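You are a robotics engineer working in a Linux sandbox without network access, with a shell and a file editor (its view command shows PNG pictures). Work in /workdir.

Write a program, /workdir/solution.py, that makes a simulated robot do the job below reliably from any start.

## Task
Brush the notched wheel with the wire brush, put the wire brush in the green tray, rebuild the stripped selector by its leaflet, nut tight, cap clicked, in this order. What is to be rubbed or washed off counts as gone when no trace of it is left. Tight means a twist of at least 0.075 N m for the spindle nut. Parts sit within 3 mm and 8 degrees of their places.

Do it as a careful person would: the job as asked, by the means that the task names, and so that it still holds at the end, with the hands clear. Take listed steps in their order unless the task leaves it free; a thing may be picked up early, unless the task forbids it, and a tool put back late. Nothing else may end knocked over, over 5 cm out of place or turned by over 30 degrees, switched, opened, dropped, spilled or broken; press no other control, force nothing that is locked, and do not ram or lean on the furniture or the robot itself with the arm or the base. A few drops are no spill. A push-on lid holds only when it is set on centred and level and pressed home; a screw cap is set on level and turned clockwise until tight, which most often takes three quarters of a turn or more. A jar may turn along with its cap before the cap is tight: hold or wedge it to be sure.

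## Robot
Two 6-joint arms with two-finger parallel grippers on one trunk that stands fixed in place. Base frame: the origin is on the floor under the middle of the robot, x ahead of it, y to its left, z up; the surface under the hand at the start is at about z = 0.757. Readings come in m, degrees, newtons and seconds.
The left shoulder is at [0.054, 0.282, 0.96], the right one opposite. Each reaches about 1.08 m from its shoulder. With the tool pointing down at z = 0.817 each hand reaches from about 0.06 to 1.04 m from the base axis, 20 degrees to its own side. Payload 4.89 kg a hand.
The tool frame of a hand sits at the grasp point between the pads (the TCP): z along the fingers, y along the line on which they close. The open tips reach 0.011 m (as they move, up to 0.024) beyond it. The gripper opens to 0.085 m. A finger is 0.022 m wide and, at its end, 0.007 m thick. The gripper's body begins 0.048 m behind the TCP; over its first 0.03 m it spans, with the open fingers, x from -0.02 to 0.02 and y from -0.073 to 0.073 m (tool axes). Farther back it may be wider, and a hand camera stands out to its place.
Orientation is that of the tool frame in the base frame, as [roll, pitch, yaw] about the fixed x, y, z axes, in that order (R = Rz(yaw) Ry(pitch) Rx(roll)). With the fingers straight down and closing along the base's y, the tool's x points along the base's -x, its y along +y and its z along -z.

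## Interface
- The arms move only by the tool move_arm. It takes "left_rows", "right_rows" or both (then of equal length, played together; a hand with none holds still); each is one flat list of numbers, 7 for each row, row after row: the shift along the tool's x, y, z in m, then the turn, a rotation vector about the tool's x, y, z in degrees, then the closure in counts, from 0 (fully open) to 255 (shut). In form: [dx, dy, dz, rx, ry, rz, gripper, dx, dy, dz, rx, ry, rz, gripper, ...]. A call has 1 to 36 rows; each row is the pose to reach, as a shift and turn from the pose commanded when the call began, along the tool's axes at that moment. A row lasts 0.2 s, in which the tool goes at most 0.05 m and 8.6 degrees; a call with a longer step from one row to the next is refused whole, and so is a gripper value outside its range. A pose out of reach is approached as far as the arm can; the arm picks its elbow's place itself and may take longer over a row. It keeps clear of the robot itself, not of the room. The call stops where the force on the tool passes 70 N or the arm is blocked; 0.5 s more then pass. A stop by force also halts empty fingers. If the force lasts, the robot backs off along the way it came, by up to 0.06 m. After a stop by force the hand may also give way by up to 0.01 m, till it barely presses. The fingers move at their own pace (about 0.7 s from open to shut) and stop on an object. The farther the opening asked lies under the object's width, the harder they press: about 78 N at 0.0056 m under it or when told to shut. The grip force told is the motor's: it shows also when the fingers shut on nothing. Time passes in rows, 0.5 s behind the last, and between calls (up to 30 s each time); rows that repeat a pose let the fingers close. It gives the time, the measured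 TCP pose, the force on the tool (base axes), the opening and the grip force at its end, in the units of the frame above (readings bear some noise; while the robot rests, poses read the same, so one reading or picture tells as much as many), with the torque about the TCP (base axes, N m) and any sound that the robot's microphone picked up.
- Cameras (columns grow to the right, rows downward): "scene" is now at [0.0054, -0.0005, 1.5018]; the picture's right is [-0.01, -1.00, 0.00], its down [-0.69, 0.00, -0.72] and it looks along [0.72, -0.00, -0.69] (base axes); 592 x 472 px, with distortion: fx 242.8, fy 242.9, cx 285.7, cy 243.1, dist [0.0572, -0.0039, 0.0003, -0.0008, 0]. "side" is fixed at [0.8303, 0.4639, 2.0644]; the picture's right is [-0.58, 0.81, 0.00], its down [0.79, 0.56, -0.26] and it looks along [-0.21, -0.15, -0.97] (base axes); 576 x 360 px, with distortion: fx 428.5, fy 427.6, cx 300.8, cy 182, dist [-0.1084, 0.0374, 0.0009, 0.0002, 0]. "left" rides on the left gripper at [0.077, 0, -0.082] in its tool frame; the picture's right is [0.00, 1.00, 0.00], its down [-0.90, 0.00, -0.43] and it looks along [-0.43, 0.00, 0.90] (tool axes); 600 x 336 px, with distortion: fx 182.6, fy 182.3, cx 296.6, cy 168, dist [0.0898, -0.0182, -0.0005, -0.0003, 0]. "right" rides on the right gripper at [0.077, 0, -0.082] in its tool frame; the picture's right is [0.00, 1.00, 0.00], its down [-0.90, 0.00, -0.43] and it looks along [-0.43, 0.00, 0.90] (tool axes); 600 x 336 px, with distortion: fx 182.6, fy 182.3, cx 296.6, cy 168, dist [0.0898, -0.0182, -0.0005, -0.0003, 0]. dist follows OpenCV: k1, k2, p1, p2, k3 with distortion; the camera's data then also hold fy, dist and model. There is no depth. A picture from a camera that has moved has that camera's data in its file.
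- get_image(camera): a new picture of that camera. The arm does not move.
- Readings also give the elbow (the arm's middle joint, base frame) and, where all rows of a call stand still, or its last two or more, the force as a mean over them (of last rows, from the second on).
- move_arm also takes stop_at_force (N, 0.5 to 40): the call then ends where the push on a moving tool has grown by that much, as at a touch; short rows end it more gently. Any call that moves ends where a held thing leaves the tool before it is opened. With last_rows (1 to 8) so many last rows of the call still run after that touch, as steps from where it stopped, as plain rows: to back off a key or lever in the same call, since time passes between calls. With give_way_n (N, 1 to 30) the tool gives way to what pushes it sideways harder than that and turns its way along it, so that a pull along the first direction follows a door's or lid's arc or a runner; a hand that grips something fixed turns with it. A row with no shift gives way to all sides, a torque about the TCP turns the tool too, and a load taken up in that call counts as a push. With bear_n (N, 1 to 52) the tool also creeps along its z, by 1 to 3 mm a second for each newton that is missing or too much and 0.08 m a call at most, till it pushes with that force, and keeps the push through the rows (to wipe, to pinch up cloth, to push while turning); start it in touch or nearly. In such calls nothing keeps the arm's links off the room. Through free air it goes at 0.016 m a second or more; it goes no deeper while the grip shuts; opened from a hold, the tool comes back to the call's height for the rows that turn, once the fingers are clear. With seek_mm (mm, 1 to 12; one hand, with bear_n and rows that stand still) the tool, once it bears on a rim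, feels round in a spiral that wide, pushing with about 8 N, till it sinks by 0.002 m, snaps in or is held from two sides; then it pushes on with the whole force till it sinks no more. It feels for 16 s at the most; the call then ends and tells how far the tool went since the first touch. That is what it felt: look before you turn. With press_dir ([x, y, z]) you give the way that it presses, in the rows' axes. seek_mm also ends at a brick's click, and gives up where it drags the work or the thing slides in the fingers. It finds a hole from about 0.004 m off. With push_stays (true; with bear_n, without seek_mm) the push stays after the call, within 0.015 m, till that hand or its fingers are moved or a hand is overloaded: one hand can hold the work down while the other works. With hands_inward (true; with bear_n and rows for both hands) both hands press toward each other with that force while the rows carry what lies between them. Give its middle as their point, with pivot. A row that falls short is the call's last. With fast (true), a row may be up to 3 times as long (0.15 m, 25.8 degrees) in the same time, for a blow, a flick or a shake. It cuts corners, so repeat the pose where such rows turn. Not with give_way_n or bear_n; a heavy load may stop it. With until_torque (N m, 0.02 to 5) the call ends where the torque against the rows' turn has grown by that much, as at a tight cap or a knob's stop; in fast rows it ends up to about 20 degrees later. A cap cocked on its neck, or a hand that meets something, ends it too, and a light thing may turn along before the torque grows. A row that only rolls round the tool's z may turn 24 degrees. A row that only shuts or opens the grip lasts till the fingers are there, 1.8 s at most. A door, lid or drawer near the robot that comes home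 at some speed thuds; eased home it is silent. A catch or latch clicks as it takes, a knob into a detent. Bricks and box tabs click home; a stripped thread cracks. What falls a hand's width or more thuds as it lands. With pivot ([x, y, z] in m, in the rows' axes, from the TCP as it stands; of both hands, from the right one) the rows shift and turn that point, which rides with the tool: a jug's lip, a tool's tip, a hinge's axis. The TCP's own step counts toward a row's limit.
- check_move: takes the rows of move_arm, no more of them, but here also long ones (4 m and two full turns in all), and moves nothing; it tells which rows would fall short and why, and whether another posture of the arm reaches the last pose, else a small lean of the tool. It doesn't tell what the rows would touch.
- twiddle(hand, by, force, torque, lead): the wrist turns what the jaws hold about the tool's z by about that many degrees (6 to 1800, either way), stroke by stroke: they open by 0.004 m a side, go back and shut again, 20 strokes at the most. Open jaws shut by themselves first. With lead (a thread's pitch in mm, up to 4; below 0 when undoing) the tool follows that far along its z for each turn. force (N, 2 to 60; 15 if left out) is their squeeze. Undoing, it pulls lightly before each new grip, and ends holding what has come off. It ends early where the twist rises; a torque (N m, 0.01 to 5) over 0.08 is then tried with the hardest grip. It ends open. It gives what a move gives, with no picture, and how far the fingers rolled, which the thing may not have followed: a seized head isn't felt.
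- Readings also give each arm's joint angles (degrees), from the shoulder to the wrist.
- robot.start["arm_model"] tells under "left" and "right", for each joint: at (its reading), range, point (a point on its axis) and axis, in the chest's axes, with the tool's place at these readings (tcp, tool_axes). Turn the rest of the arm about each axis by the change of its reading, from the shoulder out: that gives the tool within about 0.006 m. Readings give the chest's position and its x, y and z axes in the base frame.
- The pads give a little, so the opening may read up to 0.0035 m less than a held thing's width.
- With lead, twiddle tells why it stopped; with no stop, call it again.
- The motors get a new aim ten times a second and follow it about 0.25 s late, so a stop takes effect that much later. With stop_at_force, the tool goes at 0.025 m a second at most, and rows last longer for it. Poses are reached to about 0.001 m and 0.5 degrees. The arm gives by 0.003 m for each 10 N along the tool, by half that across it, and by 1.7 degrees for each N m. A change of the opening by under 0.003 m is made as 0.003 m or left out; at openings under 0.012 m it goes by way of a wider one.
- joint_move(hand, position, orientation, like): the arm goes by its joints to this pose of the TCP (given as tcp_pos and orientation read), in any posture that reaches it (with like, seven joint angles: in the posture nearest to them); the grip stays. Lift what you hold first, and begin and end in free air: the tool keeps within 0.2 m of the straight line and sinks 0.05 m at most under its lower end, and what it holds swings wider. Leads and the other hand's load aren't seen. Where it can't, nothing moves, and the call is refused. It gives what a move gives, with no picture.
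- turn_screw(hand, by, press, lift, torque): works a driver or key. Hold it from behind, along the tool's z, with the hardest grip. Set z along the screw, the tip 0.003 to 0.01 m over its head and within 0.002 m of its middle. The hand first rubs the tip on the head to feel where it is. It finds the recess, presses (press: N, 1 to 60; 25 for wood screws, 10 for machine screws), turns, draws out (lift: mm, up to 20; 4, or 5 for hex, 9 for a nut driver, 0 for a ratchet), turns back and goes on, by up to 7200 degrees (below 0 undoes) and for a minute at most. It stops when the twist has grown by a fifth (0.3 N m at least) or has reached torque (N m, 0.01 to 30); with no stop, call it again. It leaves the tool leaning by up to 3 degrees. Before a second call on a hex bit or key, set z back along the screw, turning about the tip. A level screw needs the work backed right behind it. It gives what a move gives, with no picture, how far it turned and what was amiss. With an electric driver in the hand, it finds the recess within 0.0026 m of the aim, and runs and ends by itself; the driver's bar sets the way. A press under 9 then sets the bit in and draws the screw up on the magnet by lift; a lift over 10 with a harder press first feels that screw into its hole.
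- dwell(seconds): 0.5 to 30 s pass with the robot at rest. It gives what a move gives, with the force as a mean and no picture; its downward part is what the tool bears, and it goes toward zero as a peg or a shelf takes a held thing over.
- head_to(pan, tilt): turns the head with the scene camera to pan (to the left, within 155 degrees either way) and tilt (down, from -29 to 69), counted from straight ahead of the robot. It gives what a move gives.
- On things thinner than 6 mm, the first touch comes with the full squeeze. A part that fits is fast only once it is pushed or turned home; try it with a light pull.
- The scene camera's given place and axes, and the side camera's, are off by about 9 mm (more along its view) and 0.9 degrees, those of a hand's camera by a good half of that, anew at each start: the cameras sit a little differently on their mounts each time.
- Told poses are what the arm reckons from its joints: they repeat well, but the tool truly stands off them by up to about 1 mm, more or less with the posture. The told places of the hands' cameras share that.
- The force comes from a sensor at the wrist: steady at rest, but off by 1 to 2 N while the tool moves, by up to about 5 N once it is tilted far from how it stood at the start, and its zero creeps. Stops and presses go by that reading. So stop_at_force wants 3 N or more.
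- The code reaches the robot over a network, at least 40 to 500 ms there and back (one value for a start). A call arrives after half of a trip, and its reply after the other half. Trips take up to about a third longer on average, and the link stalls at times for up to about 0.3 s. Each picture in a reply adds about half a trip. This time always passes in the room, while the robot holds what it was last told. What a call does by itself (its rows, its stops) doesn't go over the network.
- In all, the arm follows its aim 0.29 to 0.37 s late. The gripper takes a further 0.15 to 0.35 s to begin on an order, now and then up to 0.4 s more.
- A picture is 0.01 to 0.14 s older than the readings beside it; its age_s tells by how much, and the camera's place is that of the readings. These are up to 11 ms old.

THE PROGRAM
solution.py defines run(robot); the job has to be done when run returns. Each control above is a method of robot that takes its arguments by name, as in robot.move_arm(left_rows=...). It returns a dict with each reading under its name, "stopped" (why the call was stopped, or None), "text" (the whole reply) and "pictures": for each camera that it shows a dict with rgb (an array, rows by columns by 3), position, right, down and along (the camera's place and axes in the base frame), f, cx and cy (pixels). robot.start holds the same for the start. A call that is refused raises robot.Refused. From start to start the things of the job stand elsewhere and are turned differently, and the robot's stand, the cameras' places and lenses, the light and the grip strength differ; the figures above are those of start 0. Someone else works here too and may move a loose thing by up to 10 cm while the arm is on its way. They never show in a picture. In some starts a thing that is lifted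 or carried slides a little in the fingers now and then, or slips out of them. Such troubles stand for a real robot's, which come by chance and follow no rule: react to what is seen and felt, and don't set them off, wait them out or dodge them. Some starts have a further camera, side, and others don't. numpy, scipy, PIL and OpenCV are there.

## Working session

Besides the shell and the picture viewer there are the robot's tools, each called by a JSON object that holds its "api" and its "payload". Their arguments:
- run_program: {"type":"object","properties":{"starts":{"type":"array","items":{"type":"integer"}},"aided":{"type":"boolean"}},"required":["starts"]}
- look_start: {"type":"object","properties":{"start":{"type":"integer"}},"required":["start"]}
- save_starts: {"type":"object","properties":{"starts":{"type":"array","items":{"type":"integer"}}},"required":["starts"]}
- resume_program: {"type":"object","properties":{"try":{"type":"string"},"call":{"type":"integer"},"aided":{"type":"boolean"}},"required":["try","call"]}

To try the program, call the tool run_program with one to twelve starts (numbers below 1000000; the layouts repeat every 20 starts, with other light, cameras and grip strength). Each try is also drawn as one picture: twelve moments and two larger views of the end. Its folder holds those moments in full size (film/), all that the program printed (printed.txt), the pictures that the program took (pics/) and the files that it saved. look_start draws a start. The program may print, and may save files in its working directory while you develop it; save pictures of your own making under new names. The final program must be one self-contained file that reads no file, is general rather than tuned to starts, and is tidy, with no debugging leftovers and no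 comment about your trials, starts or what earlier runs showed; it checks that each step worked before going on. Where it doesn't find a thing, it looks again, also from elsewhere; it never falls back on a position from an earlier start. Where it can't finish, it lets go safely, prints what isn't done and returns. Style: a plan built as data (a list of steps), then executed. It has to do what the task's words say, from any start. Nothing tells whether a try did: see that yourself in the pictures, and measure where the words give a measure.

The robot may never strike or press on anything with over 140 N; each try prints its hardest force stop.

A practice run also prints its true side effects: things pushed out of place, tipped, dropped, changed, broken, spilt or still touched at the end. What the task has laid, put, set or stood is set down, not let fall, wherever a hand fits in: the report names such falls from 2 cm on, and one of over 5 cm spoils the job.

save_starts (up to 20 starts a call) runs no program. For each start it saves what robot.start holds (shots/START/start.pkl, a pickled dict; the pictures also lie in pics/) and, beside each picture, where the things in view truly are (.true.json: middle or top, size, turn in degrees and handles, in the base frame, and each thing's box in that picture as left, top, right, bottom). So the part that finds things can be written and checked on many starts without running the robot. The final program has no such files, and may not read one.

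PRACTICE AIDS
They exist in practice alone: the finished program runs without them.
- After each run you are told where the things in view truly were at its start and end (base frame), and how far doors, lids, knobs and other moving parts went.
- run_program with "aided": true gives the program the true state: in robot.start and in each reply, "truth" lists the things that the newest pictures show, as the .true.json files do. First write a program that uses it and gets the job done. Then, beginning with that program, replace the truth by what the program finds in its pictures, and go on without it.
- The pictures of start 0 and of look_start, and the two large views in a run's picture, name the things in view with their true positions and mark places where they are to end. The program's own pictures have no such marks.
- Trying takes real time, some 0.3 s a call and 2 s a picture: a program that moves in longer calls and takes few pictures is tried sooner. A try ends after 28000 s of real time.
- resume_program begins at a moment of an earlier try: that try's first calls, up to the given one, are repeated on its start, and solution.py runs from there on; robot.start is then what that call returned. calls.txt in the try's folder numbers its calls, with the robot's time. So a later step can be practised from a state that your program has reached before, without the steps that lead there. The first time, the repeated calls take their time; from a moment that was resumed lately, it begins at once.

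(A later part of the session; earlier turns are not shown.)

View /workdir/runs/049_start410/film.png

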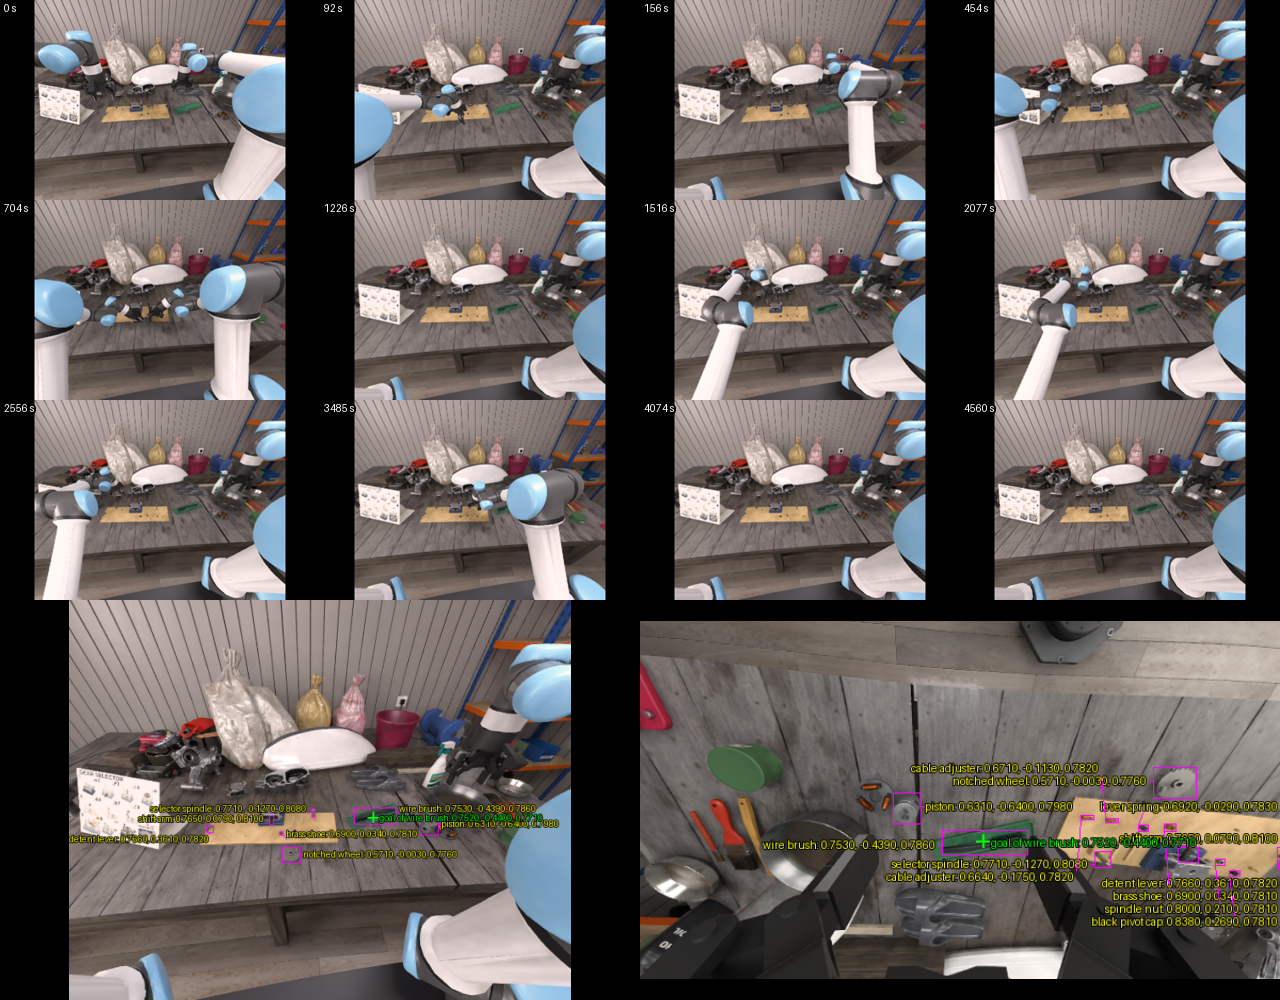

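View /workdir/runs/049_start413/film.png

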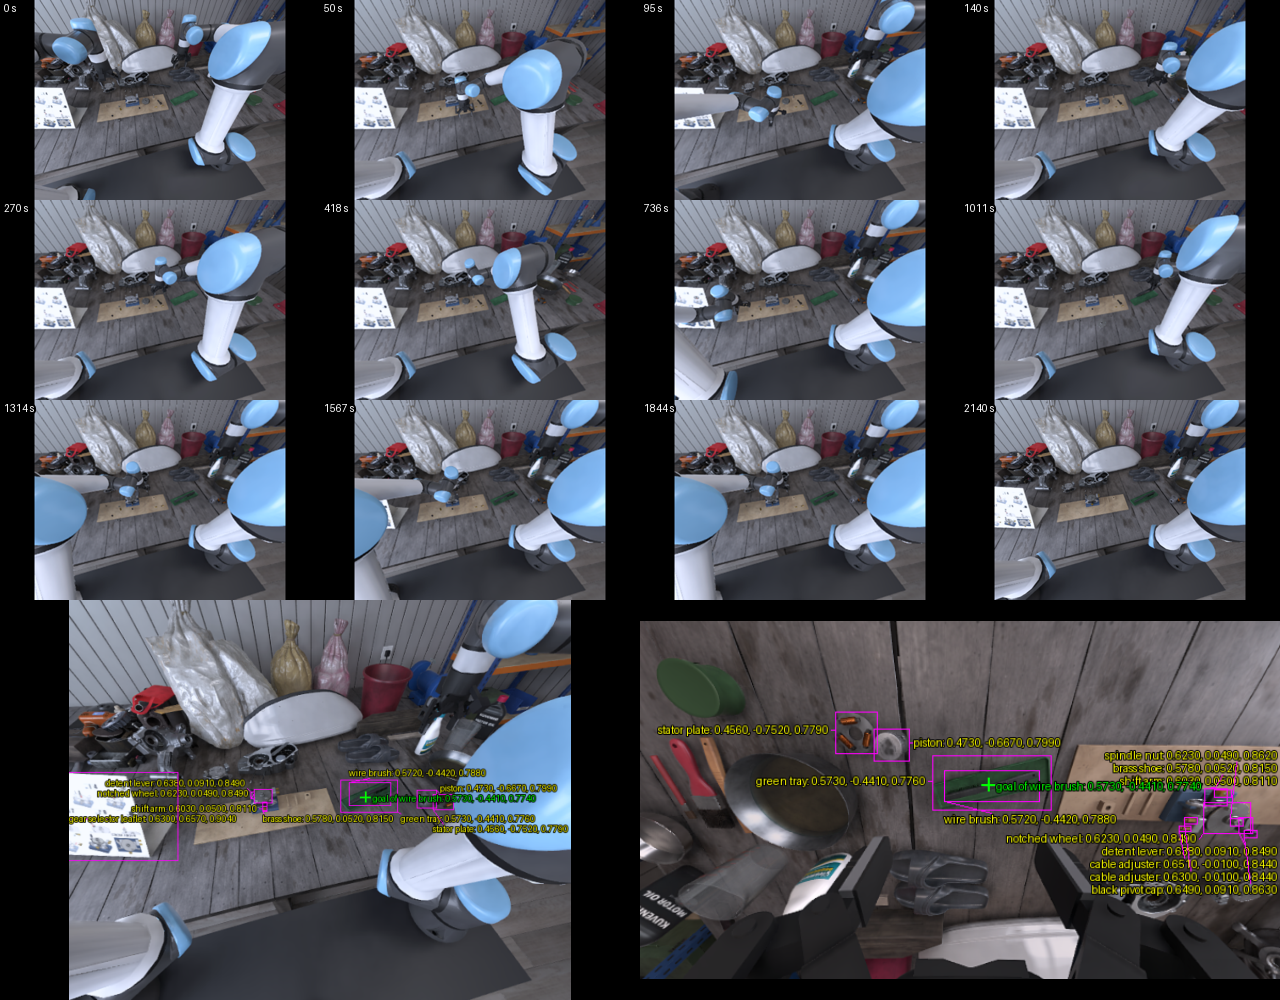

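```bash
cd /workdir && ls src && wc -l src/*.py && cat runs/049_start410/printed.txt && ls runs/049_start410 && wc -l runs/049_start410/calls.txt
```

```text
00_base.py
10_view.py
20_model.py
25_parts.py
27_kinds.py
30_find.py
32_clutter.py
34_search.py
40_hand.py
50_shop.py
55_survey.py
60_handle.py
70_brush.py
80_fit.py
90_plan.py
    91 src/00_base.py
   203 src/10_view.py
   281 src/20_model.py
    27 src/25_parts.py
   183 src/27_kinds.py
    36 src/30_find.py
    51 src/32_clutter.py
   294 src/34_search.py
   251 src/40_hand.py
   156 src/50_shop.py
   226 src/55_survey.py
   254 src/60_handle.py
   127 src/70_brush.py
   266 src/80_fit.py
    76 src/90_plan.py
  2522 total
slide in the shift arm: the fingers missed the shift arm
put in the spindle: the spindle is not to be found
put in the spindle: the spindle is not to be found
put in the spindle: the spindle is not to be found
put in the spindle: the spindle is not to be found
put in the spindle: the spindle is not to be found
put in the spindle: the spindle is not to be found
put in the spindle: the spindle is not to be found
Not done: put in the spindle; put on the notched wheel; screw the nut tight; turn the wheel back to its middle notch; put on the spring; put on the detent lever; put on the cap; press the cap until it clicks; put on the brass shoe; plug in the back cable adjuster; plug in the front cable adjuster; push the cable adjusters home; see that the wheel still stands straight; see that the wire brush is still in the green tray
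calls.txt
film
film.png
pics
printed.txt
solution.py
2571 runs/049_start410/calls.txt
```

```bash
cd /workdir && cat dev.py && cat build.sh && cat ed.py && cat fin.py
```

```text
import glob,pickle,time,sys,json,os,re
for _f in sorted(glob.glob('/workdir/src/*.py')): exec(compile(open(_f).read(),_f,'exec'))
np.set_printoptions(precision=2,suppress=True,linewidth=170)
def load(f):
    v=View.__new__(View); v.__dict__.update(pickle.load(open(f if f.endswith('.pkl') else f+'.pkl','rb'))); v.rgb=v.rgb.astype(np.float32); v.correct(inv(v.told)@v.pose); return v
def crop(v,P,mm=20,size=300,pts=(),aspect=1.0,gamma=0.8):
    P=np.array(P,float);uv=v.project(P);half=mm*v.focal[0]/((P-v.eye)@v.pose[:3,2]);S=size/2/half
    M=np.array([[-1/S,0,uv[0]+half],[0,-1/S,uv[1]+half*aspect]])
    im=cv2.warpAffine(v.rgb,M,(size,int(size*aspect)),flags=cv2.INTER_CUBIC|cv2.WARP_INVERSE_MAP)
    im=np.ascontiguousarray((255*(im.clip(0,255)/255)**gamma).astype(np.uint8)[...,::-1])
    for Q,col in zip(pts,[(0,0,255),(0,255,0),(255,255,0),(255,0,255)]):
        for u in v.project(np.array(Q,float).reshape(-1,3)):
            x,y=(M[:,2]-u)*S
            if 0<=x<size-1 and 0<=y<im.shape[0]-1: im[int(y):int(y)+2,int(x):int(x)+2]=col
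    return im
def whole(v): return v.rgb[::-1,::-1,::-1].astype(np.uint8)
def grid(ims,n):
    ims=list(ims);h=max(i.shape[0] for i in ims);w=max(i.shape[1] for i in ims)
    ims=[cv2.copyMakeBorder(np.ascontiguousarray(i),0,h-i.shape[0],0,w-i.shape[1],0) for i in ims]
    while len(ims)%n: ims.append(np.zeros_like(ims[0]))
    return np.vstack([np.hstack(ims[i:i+n]) for i in range(0,len(ims),n)])
def label(im,t):
    im=np.ascontiguousarray(im);cv2.putText(im,str(t),(3,13),0,0.45,(0,255,255),1,cv2.LINE_AA);return im
def show(ims,n,f='a'): cv2.imwrite(f'/workdir/v/{f}.png',grid(ims,n))
def truth(s):
    T={}
    for f in glob.glob(f'/workdir/shots/{s%20}/pics/*.true.json'):
        for t in json.load(open(f))['things']:
            if 'centre' in t and 'size' in t:
                n=t['name'].split()[-1];t['c']=np.array(t['centre'])*1000
                if n=='adjuster' and n in T and length(T[n]['c']-t['c'])>10: n='adjuster2'
                T[n]=t
    return T
def rect(v,F,xs,ys,z=0,res=0.2,g=10,gamma=0.8):
    rgb,_=v.colours(level_grid(F,xs,ys,z,res));im=np.ascontiguousarray((255*(rgb/255)**gamma).astype(np.uint8)[::-1,:,::-1])
    if g:
        for x in range(-(-xs[0]//g)*g,xs[1],g):
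            for y in range(-(-ys[0]//g)*g,ys[1],g): cv2.circle(im,(int((x-xs[0])/res),im.shape[0]-1-int((y-ys[0])/res)),1 if x or y else 3,(0,0,255) if x%(5*g) or y%(5*g) else (0,255,255),-1)
    return im
def TB(s):
    h=truth(s)['housing'];return shift(*h['c'][:2],h['foot_top_z'][0]*1000)@turn(Z,h['yaw'])@shift(0,-1.5,0)
def views(s,pat='s*'): return [load(f) for f in sorted(glob.glob(sorted(glob.glob(f'/workdir/runs/*_start{s}'))[-1]+f'/{pat}.pkl')) if 'cal.pkl' not in f]
exec(open('/workdir/x/dbg.py').read()); Hand.look=_look; LOG=print
def near(T,p):
    n=min(T,key=lambda n:length((T[n]['c']-p)[:2])+99*(n in('board','housing')));return n if length((T[n]['c']-p)[:2])<45 else '-'
def short(b): return b.model.name.split()[-1][:4]
def fix(shop):
    if 'board' not in shop.__dict__: shop.board=Body(BOARD,shop.housing.pose,shop.scale)
    return shop
def TT(views):
    o=[]
    for v in views:
        for t in v.truth or []:
            if 'centre' in t and 'size' in t and not any(t['name']==u['name'] and length(np.subtract(t['centre'],u['centre']))<.005 for u in o): t['c']=np.array(t['centre'])*1000;o.append(t)
    return o
PARTS={p.name.split()[-1]:p for p in (*KIT,BRUSH)}
def tpart(t): return PARTS.get(t['name'].split()[-1]) if t['name'] not in('domed hub cap','roller lever','selector wheel') else None
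def PV(R,a,b): return [load(x) for x in sorted(glob.glob('/workdir/runs/%s/p*.pkl'%R)) if a<int(x[-8:-4])<=b]
def CK(R,i): return UNDUMP(glob.glob('/workdir/runs/%s/c_%d_*.p'%(R,i))[0])
Hand.balks=[]
def PICS(run,a,b,fix=None,side=None):
    from PIL import Image
    import types
    o=[]
    for f in sorted(glob.glob('/workdir/runs/%s/pics/*.json'%run),key=lambda f:int(os.path.basename(f).split('_')[0])):
        n,c=os.path.basename(f)[:-5].split('_')
        if not a<=int(n)<=b or c not in('left','right') or side and c!=side: continue
        j=json.load(open(f));j['rgb']=np.array(Image.open(f[:-4]+'png').convert('RGB'))
        h=types.SimpleNamespace(pose=View(j).told@inv(MOUNT),gap=85,fix=np.eye(4) if fix is None else fix,name=c)
        v=View(j,h);v.id=int(n);o.append(v)
    return o
#!/bin/sh
python3 - "$@" <<'P'
import glob,sys
open('solution.py','w').write('\n\n\n'.join(open(f).read().strip('\n') for f in sorted(glob.glob('src/*.py'))+sys.argv[1:])+'\n')
P
python3 -m py_compile solution.py
def sub(f,a,b,n=1):
    import glob
    f=glob.glob('/workdir/src/%s*.py'%f)[0] if f[0].isdigit() else f
    s=open(f).read()
    assert s.count(a)>=1,(f,a)
    assert n!=1 or s.count(a)==1,(f,a,s.count(a))
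    open(f,'w').write(s.replace(a,b))
def fn(f,name,new):
    "replace a def (any indent) by new text"
    import glob,re
    f=glob.glob('/workdir/src/%s*.py'%f)[0] if f[0].isdigit() else f
    L=open(f).read().split('\n')
    i=[k for k,l in enumerate(L) if re.match(r'\s*(def|class) %s\b'%name,l)];assert len(i)==1,(name,i);i=i[0]
    ind=len(L[i])-len(L[i].lstrip());j=i+1
    while j<len(L) and (not L[j].strip() or len(L[j])-len(L[j].lstrip())>ind): j+=1
    if new.strip():
        while not L[j-1].strip(): j-=1
    L[i:j]=new.strip('\n').split('\n') if new.strip() else []
    open(f,'w').write('\n'.join(L))
# fin.py RUNPREFIX start x y z [start x y z ...] : close-ups of the finished selector (wheel's true end place, mm)
exec(open('dev.py').read())
from PIL import Image
a=sys.argv[2:];ims=[]
for i in range(0,len(a),4):
    d='runs/%s_start%s/pics/'%(sys.argv[1],a[i]);P=np.array(a[i+1:i+4],float);vs=[]
    for f in sorted(glob.glob(d+'*.json'),key=lambda f:-int(os.path.basename(f).split('_')[0])):
        j=json.load(open(f))
        if 'position' not in j or length(np.array(j['position'])*1000-P)>260: continue
        j['rgb']=np.array(Image.open(f[:-4]+'png').convert('RGB'));v=View(j)
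        if v.shows(P,50)==1: vs.append(v)
        if len(vs)==60: break
    left=min(vs[8:34],key=lambda v:length(v.eye-P-[-50,100,70]))
    ims+=[label(crop(vs[0],P,75,310),a[i]),crop(vs[2],P,75,310),crop(left,P+[0,30,0],32,310)]
show(ims,6)
```

```bash
cd /workdir && cat src/40_hand.py src/50_shop.py
```

```text
# ---------------------------------------------------------------- hands

UPPER_ARM, FOREARM, WRIST_OFFSET, WRIST_LINK, TOOL_LENGTH = 425, 392, 133, 100, 242
SWING = 20.0


class Trouble(Exception):
    """A step did not work out."""


def pointing(place, yaw=0.0, lean=0.0):
    """A tool pose with the fingers down; lean swings them away from the hand's camera."""
    return shift(*place) @ turn(Z, yaw) @ turn(Y, -lean) @ DOWN


def camera_at(place, yaw=0.0, lean=0.0):
    """The tool pose that brings the hand's camera to this place."""
    return pointing(place, yaw, lean) @ shift(*-MOUNT[:3, 3])


def share_in_sight(pose, points):
    """The share of the points that a hand camera shows, beside the fingers, from this tool pose."""
    x, y, z = apply(inv(pose @ MOUNT), points).T
    return np.mean((np.abs(x) < 1.3 * z) & (np.abs(y + 0.3 * z) < 0.55 * z))


def swing_and_twist(pose):
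    """Split a tool orientation into a lean (rotation vector) and a yaw of the upright tool."""
    axis = np.cross(-Z, pose[:3, 2])
    swing = unit(axis) * angle(-Z, pose[:3, 2])
    return swing, heading((turn(-swing) @ pose @ DOWN)[:3, 0])


def box_points(xs, ys, zs, step):
    points = corners(*[np.linspace(a, b, int((b - a) / step) + 2) for a, b in (xs, ys, zs)])
    return points[((points == points[0]) | (points == points[-1])).any(1)]


def tube_points(start, end, radius):
    across = np.linalg.svd([end - start])[2][1:]
    return (np.linspace(start, end, 6)[:, None] + disc(radius, sides=10) @ across).reshape(-1, 3)


@cache
def finger_points(gap):
    half, tip = gap / 2, tip_reach(gap)
    finger = np.r_[box_points((-11, 11), (half, half + 7.3), (tip - 24, tip), 3.0),
                   box_points((-7, 7), (half + 10, half + 13.5), (tip - 40, tip - 6), 4.0)]
    return np.r_[finger, finger * [1, -1, 1]]


@cache
def palm_points(gap):
    half, tip = gap / 2, tip_reach(gap)
    return np.r_[box_points((-20, 20), (-half - 35, half + 35), (-78, tip - 40), 12.0),
                 box_points((40, 100), (-24, 24), (-115, -70), 12.0)]


class Hand:
    """One arm.

    load: the thing that it holds, as a body in the tool's frame; balks: the tool poses at which it had trouble.
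    """

    def __init__(self, robot, name):
        self.robot, self.name = robot, name
        self.fix = np.eye(4)
        self.opening, self.load, self.balks, self.heard_snap = FULL_GAP, None, [], False
        self.read(robot.start)
        self.aim = self.pose
        self.base = (np.array(robot.start["arm_model"][name]["point"][0]) + robot.start["chest position"]) * 1000
        self.side = np.sign(self.base[1])

    def read(self, reply):
        self.reply = reply
        self.pose = shift(*np.array(reply[self.name + "_tcp_pos"]) * 1000)
        self.pose[:3, :3] = Rotation.from_euler("xyz", reply[self.name + "_orientation"], degrees=True).as_matrix()
        self.gap = reply[self.name + "_finger_gap"] * 1000
        self.squeeze = reply[self.name + "_finger_force"]
        self.force = np.array(reply[self.name + "_wrist_force"], float)
        self.torque = np.array(reply[self.name + "_torque"], float)
        self.heard_snap |= "snap" in (reply.get("heard") or "")
        return reply

    def bearing(self, wrist):
        """The heading of the arm's plane when its wrist is at this place."""
        out = (wrist - self.base)[:2]
        return heading(out) + self.side * np.degrees(np.arcsin(min(1, WRIST_OFFSET / length(out))))

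    def yaw(self, pose):
        """The tool's yaw, counted through the middle of the wrist's range."""
        middle = self.bearing(apply(pose, -TOOL_LENGTH * Z))
        return middle + wrap(swing_and_twist(pose)[1] - middle)

    def joints(self, pose):
        """The places of the joints from the wrist to the elbow, or None if the pose is out of reach."""
        wrist = apply(pose, -TOOL_LENGTH * Z)
        ahead, normal = turn(Z, self.bearing(wrist))[:3, :2].T
        link = unit(np.cross(pose[:3, 2], normal))
        knuckle = wrist - WRIST_LINK * link
        end = knuckle + self.side * WRIST_OFFSET * normal
        span = length(end - self.base)
        near_trunk = span < 215 or length(knuckle[:2]) < 260 or (end - self.base) @ ahead < 150
        awkward = angle(link, -pose[:3, 0]) > 168 or abs(pose[:3, 2] @ normal) > 0.9
        if span > UPPER_ARM + FOREARM - 7 or near_trunk or awkward:
            return None
        along = (span ** 2 + UPPER_ARM ** 2 - FOREARM ** 2) / (2 * span)
        line = (end - self.base) / span
        elbow = self.base + along * line + np.sqrt(UPPER_ARM ** 2 - along ** 2) * np.cross(line, normal)
        return wrist, knuckle, end, elbow

    def reaches(self, *poses):
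        return all(self.joints(pose) is not None for pose in poses)

    def within_reach(self, pose):
        """The pose, shifted toward the middle of the arm's range as far as needed."""
        way = (self.base + [480, 0, 0] - pose[:3, 3]) * [1, 1, 0]
        shifted = (shift(*way * share) @ pose for share in np.linspace(0, 1, 50))
        return next((other for other in shifted if self.reaches(other)), pose)

    def clearance(self, pose, gap, relief, margin):
        """The least height of hand and arm over the relief; the fingers keep margin to the sides, the rest more."""
        joints = self.joints(pose)
        if joints is None:
            return -np.inf
        wrist, knuckle, end, elbow = joints
        arm = np.r_[tube_points(apply(pose, -78 * Z), wrist, 45), tube_points(wrist, knuckle, 55),
                    tube_points(1.4 * knuckle - 0.4 * end, 1.4 * end - 0.4 * knuckle, 72),
                    tube_points(end, (end + elbow) / 2, 60)]
        return -max(relief.lift(apply(pose, finger_points(round(gap))), margin),
                    relief.lift(apply(pose, palm_points(round(gap))), margin + 4) + 2, relief.lift(arm, 20) + 15)

    def is_clear(self, pose, relief, gap):
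        """Whether hand, arm and load have room to spare at this pose."""
        if self.load and relief.lift(apply(pose, self.load.feelers), 12) > -8:
            return False
        return self.clearance(pose, gap, relief, 12) > 8

    def strain(self, pose):
        """A cost for the tool's lean, the wrist's turn, the arm's stretch and any trouble at a like pose."""
        wrist = apply(pose, -TOOL_LENGTH * Z)
        lean, twist = angle(pose[:3, 2], -Z), abs(self.yaw(pose) - self.bearing(wrist))
        troubles = sum(length((pose - balk)[:3, 3]) < 30 and length(rotvec(inv(balk) @ pose)) < 25
                       for balk in self.balks)
        return lean / 4 + twist / 15 + length(wrist - self.base) / 40 + 20 * troubles

    @property
    def held(self):
        return self.load.at(self.pose @ self.load.pose)

    @property
    def load_room(self):
        """The points (in the tool's frame) that the load takes up if it swings a little between the pads."""
        return np.vstack([apply(swing, self.load.feelers) for swing in turns(Y, (-SWING, SWING))])

    def holding(self, pose):
        """The tool pose that brings the load to this pose."""
        return pose @ inv(self.load.pose)

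    def path(self, start, goal, step, spin):
        (swing_a, _), (swing_b, _) = swing_and_twist(start), swing_and_twist(goal)
        yaw_a, yaw_b = self.yaw(start), self.yaw(goal)
        turning = np.hypot(length(swing_b - swing_a), yaw_b - yaw_a)
        count = int(max(length(goal[:3, 3] - start[:3, 3]) / step, turning / spin)) + 1
        return [shift(*start[:3, 3] * (1 - t) + goal[:3, 3] * t) @ turn(swing_a * (1 - t) + swing_b * t)
                @ turn(Z, yaw_a * (1 - t) + yaw_b * t) @ DOWN for t in np.arange(1, count + 1) / count]

    def play(self, poses, **options):
        """Send tool poses as rows; the reply's "stopped" tells whether they were cut short."""
        for first in range(0, len(poses), 36):
            batch = poses[first:first + 36]
            counts = float(np.clip(255 * (1 - self.opening / FULL_GAP), 0, 255))
            steps = [inv(self.aim) @ pose for pose in batch]
            rows = [float(v) for s in steps for v in (*s[:3, 3] / 1000, *rotvec(s), counts)]
            reply = self.read(self.robot.move_arm(**{self.name + "_rows": rows}, **options))
            miss = inv(batch[-1]) @ self.pose
            steady = not reply["stopped"] and length(miss[:3, 3]) < 1.5 and length(steps[-1][:3, 3]) < 80
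            self.aim = batch[-1] @ nudge(0.35 * np.r_[miss[:3, 3], rotvec(miss)]) if steady else self.pose
            if reply["stopped"]:
                break
        return reply

    def move(self, *goals, step=40.0, spin=7.0, opening=None, **options):
        if opening is not None:
            self.opening = opening
        poses = []
        for start, goal in zip((self.aim, *goals), goals):
            poses += self.path(start, goal, step, spin)
        while poses:
            turned = [length(rotvec(inv(self.aim) @ pose)) > 160 for pose in poses[:36]]
            count = turned.index(True) if any(turned) else 36
            reply = self.play(poses[:count], **options)
            poses = [] if reply["stopped"] else poses[count:]
        return reply

    def go(self, *goals, **options):
        """Move through free air, and make sure that the hand got there with its load."""
        for way in (goals, goals[-1:]):
            stopped = self.move(*way, **options)["stopped"]
            self.check_load()
            miss = length((self.pose - goals[-1])[:3, 3])
            if stopped or miss < 3:
                break
        if stopped or miss > 6:
            self.balks.append(goals[-1])
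            raise Trouble(f"the {self.name} hand was held up")

    def touch(self, goal, force=4, step=1.0):
        """Creep toward the goal; tells whether something was touched on the way."""
        stopped = self.move(goal, step=step, spin=1.0, stop_at_force=force)["stopped"]
        self.check_load()
        if not stopped and length((self.pose - goal)[:3, 3]) > 6:
            self.balks.append(goal)
            raise Trouble(f"the {self.name} hand fell short")
        return bool(stopped)

    def feel_round(self, width):
        """Bear down lightly and feel round for a hole."""
        self.play([self.aim] * 3, bear_n=8, seek_mm=width, press_dir=(-Z @ self.aim[:3, :3]).tolist())
        self.check_load()

    def press_until_snap(self, limit):
        """Push down harder and harder, giving way to the sides, and ease off again."""
        slack, way = self.force, np.zeros(3)
        while not self.heard_snap and self.force[2] - slack[2] < limit and way[2] > -36:
            step = np.r_[0.15 * (self.force - slack)[:2], -2]
            self.play([shift(*step) @ self.aim])
            way += step
        self.move(shift(*-way) @ self.aim, step=6)

    @property
    def lost_load(self):
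        return bool(self.load) and (self.gap < 3 or "left the tool" in (self.reply["stopped"] or ""))

    def check_load(self):
        if self.lost_load:
            raise Trouble(f"the {self.load.model.name} slipped from the fingers")

    def grip(self, opening):
        self.opening = opening
        return self.play([self.aim])

    def twiddle(self, **options):
        reply = self.read(self.robot.twiddle(hand=self.name, **options))
        self.aim, self.opening = self.pose, self.gap
        return reply

    def look(self):
        picture = self.robot.get_image(camera=self.name)["pictures"][self.name]
        return View(picture, self)


# ---------------------------------------------------------------- moving about the bench

BENCH_GUESS = 757.0
# Heights over the bench that are kept free, for things that may have come to lie or stand there unnoticed.
OVER_LYING, OVER_STANDING, OVER_SELECTOR = 30.0, 75.0, 100.0
PARTS_AREA = (-390, 400), (-250, 130)
NEAR_AREA = (-170, 170), (-170, 170)
WIDE_AREA = (-400, 600), (-300, 320)
BRUSH_DEPTH = 410
# Camera places (in the frame of the board), with the tool's yaw and lean.
HIGH_VIEWS = ([((-250, y, 440), 0, 0) for y in (-230, -140, -50, 40)]
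              + [((x, y, 430), 0, 0) for x, y in zip(range(-140, 600, 100), itertools.cycle((-60, -190)))])
LOW_VIEWS = ([((x, -195, 175), 0, 0) for x in range(-275, 400, 110)]
             + [((x, y, 260), 0, 0) for x, y in ((520, -150), (480, 0))]
             + [((x, 110, 260), 0, 20) for x in range(420, -301, -90)]
             + [((x, -40, 215), 0, 0) for x in range(-270, 331, 120)])
NEAR_VIEWS = [((x, y, 200), 0, 0) for x, y in ((-100, -140), (0, -140), (100, -140), (100, 0), (0, 0), (-100, 0))]
GRAIN_VIEWS = [((0, 0, 150), 0, -22), ((0, -90, 160), 0, 35), ((-60, 0, 145), -85, 15), ((0, -20, 250), 0, 0),
               ((60, 0, 145), 85, 15), ((0, 20, 150), 60, -22)]
# Camera offsets from a thing, as shares of the camera's height over it, with the tool's lean.
CLOSE_VIEWS = [((-0.45, 0.75), 20), ((-1.0, 0), 25), ((-0.45, -0.75), 20), ((-0.1, 0), 0)]


class Workshop:
    """The two hands and what is known of the bench.

    loose: the bodies that lie about; fitted: those on the housing.
    """

    def __init__(self, robot):
        self.robot = robot
        self.left, self.right = self.hands = Hand(robot, "left"), Hand(robot, "right")
        self.bench, self.scale = BENCH_GUESS, 0.96
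        self.board = self.housing = self.tray = None
        self.clutter = np.zeros((0, 3))
        self.loose, self.fitted = [], []

    @property
    def selector(self):
        return [self.housing, *self.fitted]

    def mounted(self, part):
        return next(body for body in self.fitted if body.model is part)

    def move_selector(self, pose):
        change = pose @ inv(self.housing.pose)
        self.housing, *self.fitted = (Body(body.model, change @ body.pose, self.scale) for body in self.selector)

    @property
    def front(self):
        """A frame on the bench in front of the board, midway between the arms, with x to the back."""
        line = self.board.world([(x, -235, 0) for x in range(-300, 301, 10)])
        x, y, _ = line[np.abs(line[:, 1]).argmin()]
        return shift(x, y, self.bench) @ turn(Z, heading(self.board.pose[:3, 1]))

    def bodies(self, without=None):
        fixed = [self.board, *self.selector] if self.housing else []
        return [body for body in (*fixed, self.tray, *self.loose) if body is not None and body is not without]

    def relief(self, without=None, floor=0.0):
        return Relief(self.bench + floor, self.bodies(without), self.clutter)

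    def ground(self):
        return Relief(self.bench, [body for body in (self.board, *self.selector, self.tray) if body])

    def overlaps(self, body, without=None):
        """Whether a body takes up the room of one that is known to lie there."""
        points = body.world(0.8 * body.model.feelers + 0.2 * body.model.mass_centre)
        return any(length(body.middle - other.middle) < 6 or other.model.contains(other.local(points)).mean() > 0.2
                   for other in self.loose if other is not without)

    def nearer_hand(self, point):
        """The hand to look at this point with: an empty one, and the nearer of two."""
        return min(self.hands, key=lambda hand: (bool(hand.load), length(hand.base - point)))

    def other(self, hand):
        return self.right if hand is self.left else self.left

    def park(self, hand):
        rest = pointing((470, 520 * hand.side, self.bench + 390))
        if length((hand.aim - rest)[:3, 3]) > 20 and not hand.load:
            self.travel(hand, rest, alone=False)

    def travel(self, hand, goal, opening=None, floor=OVER_LYING, alone=True):
        """Bring a hand to a pose in free air, over whatever is in the way; the other hand makes room."""
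        if alone:
            self.park(self.other(hand))
        relief = self.relief(floor=floor if length((goal - hand.aim)[:2, 3]) < 160 else max(floor, OVER_STANDING))
        things, gaps = self.relief(), {hand.gap, hand.gap if opening is None else opening}

        def is_clear(pose):
            pose = hand.within_reach(pose)
            if hand.load and things.lift(apply(pose, hand.load_room), 25) > 0:
                return False
            return all(hand.is_clear(pose, relief, gap) for gap in gaps)

        start, end = hand.aim, goal
        level = min(start[2, 3], end[2, 3])
        while level < self.bench + 420 and not all(map(is_clear, [start] + hand.path(start, end, 20, 7))):
            level += 25
            start, end = (hand.within_reach(raised(pose, max(0, level - pose[2, 3]))) for pose in (hand.aim, goal))
        if start[2, 3] > hand.aim[2, 3]:
            hand.go(start)
        hand.go(end, goal, opening=opening)

    def look_from(self, hand, pose, floor):
        self.travel(hand, pose, None if hand.load else FULL_GAP, floor)
        view = hand.look()
        if hand.load:
            view.free = uncovered(view, hand.held.hulls)
        return view

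    def viewpoint(self, hand, place, yaw, lean, relief):
        """The tool pose with the camera as near to this place as reach and room allow."""
        for rise in range(0, 300, 10):
            pose = hand.within_reach(camera_at(place + rise * Z, yaw, lean))
            if hand.is_clear(raised(pose, -1), relief, hand.gap if hand.load else FULL_GAP):
                break
        return pose

    def sweep(self, frame, stations, hand=None, floor=OVER_STANDING):
        """Pictures from stations in a frame whose y points to the back, each by the nearer hand."""
        relief = self.relief(floor=floor + 2)
        stations = [(apply(frame, place), yaw + heading(frame[:3, 1]), lean) for place, yaw, lean in stations]
        return [self.look_from(h, self.viewpoint(h, *station, relief), floor)
                for h in sorted(self.hands, key=lambda h: abs(h.aim[1, 3]))
                for station in stations if h is (hand or self.nearer_hand(station[0]))]

    def inspect(self, points, hand=None, floor=OVER_LYING, facing=None):
        """Close pictures of these points from several sides."""
        middle = points.mean(0)
        hand = hand or self.nearer_hand(middle)
        relief, ground = self.relief(floor=floor + 2), self.relief()
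        height = 75 + min(length(points - middle).max(), 120)
        facing = hand.bearing(middle) if facing is None else facing

        def station(yaw, offset, lean):
            place = apply(shift(*middle) @ turn(Z, yaw), np.r_[offset, 1] * height)
            pose = self.viewpoint(hand, place, yaw, lean, relief)
            if share_in_sight(pose, points) == 1:
                return pose
            leaning = self.viewpoint(hand, place, yaw, lean + 20, relief)
            return max(pose, leaning, key=lambda pose: share_in_sight(pose, points))

        def cost(yaw, poses):
            eyes = [apply(pose, MOUNT[:3, 3]) for pose in poses]
            hidden = sum(ground.lift(np.linspace(eye, middle, 60)[:45]) > 0 for eye in eyes)
            missed = sum(1 - share_in_sight(pose, points) for pose in poses)
            spread = sum(angle(a - middle, b - middle) for a, b in itertools.combinations(eyes, 2))
            return length(eyes - middle).sum() + 150 * hidden + 500 * missed - spread + 0.4 * abs(yaw - facing)

        yaws = hand.bearing(middle) + np.arange(-135, 136, 45)
        rounds = [(yaw, [station(yaw, *view) for view in CLOSE_VIEWS]) for yaw in yaws]
        return [self.look_from(hand, pose, floor) for pose in min(rounds, key=lambda entry: cost(*entry))[1]]
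```

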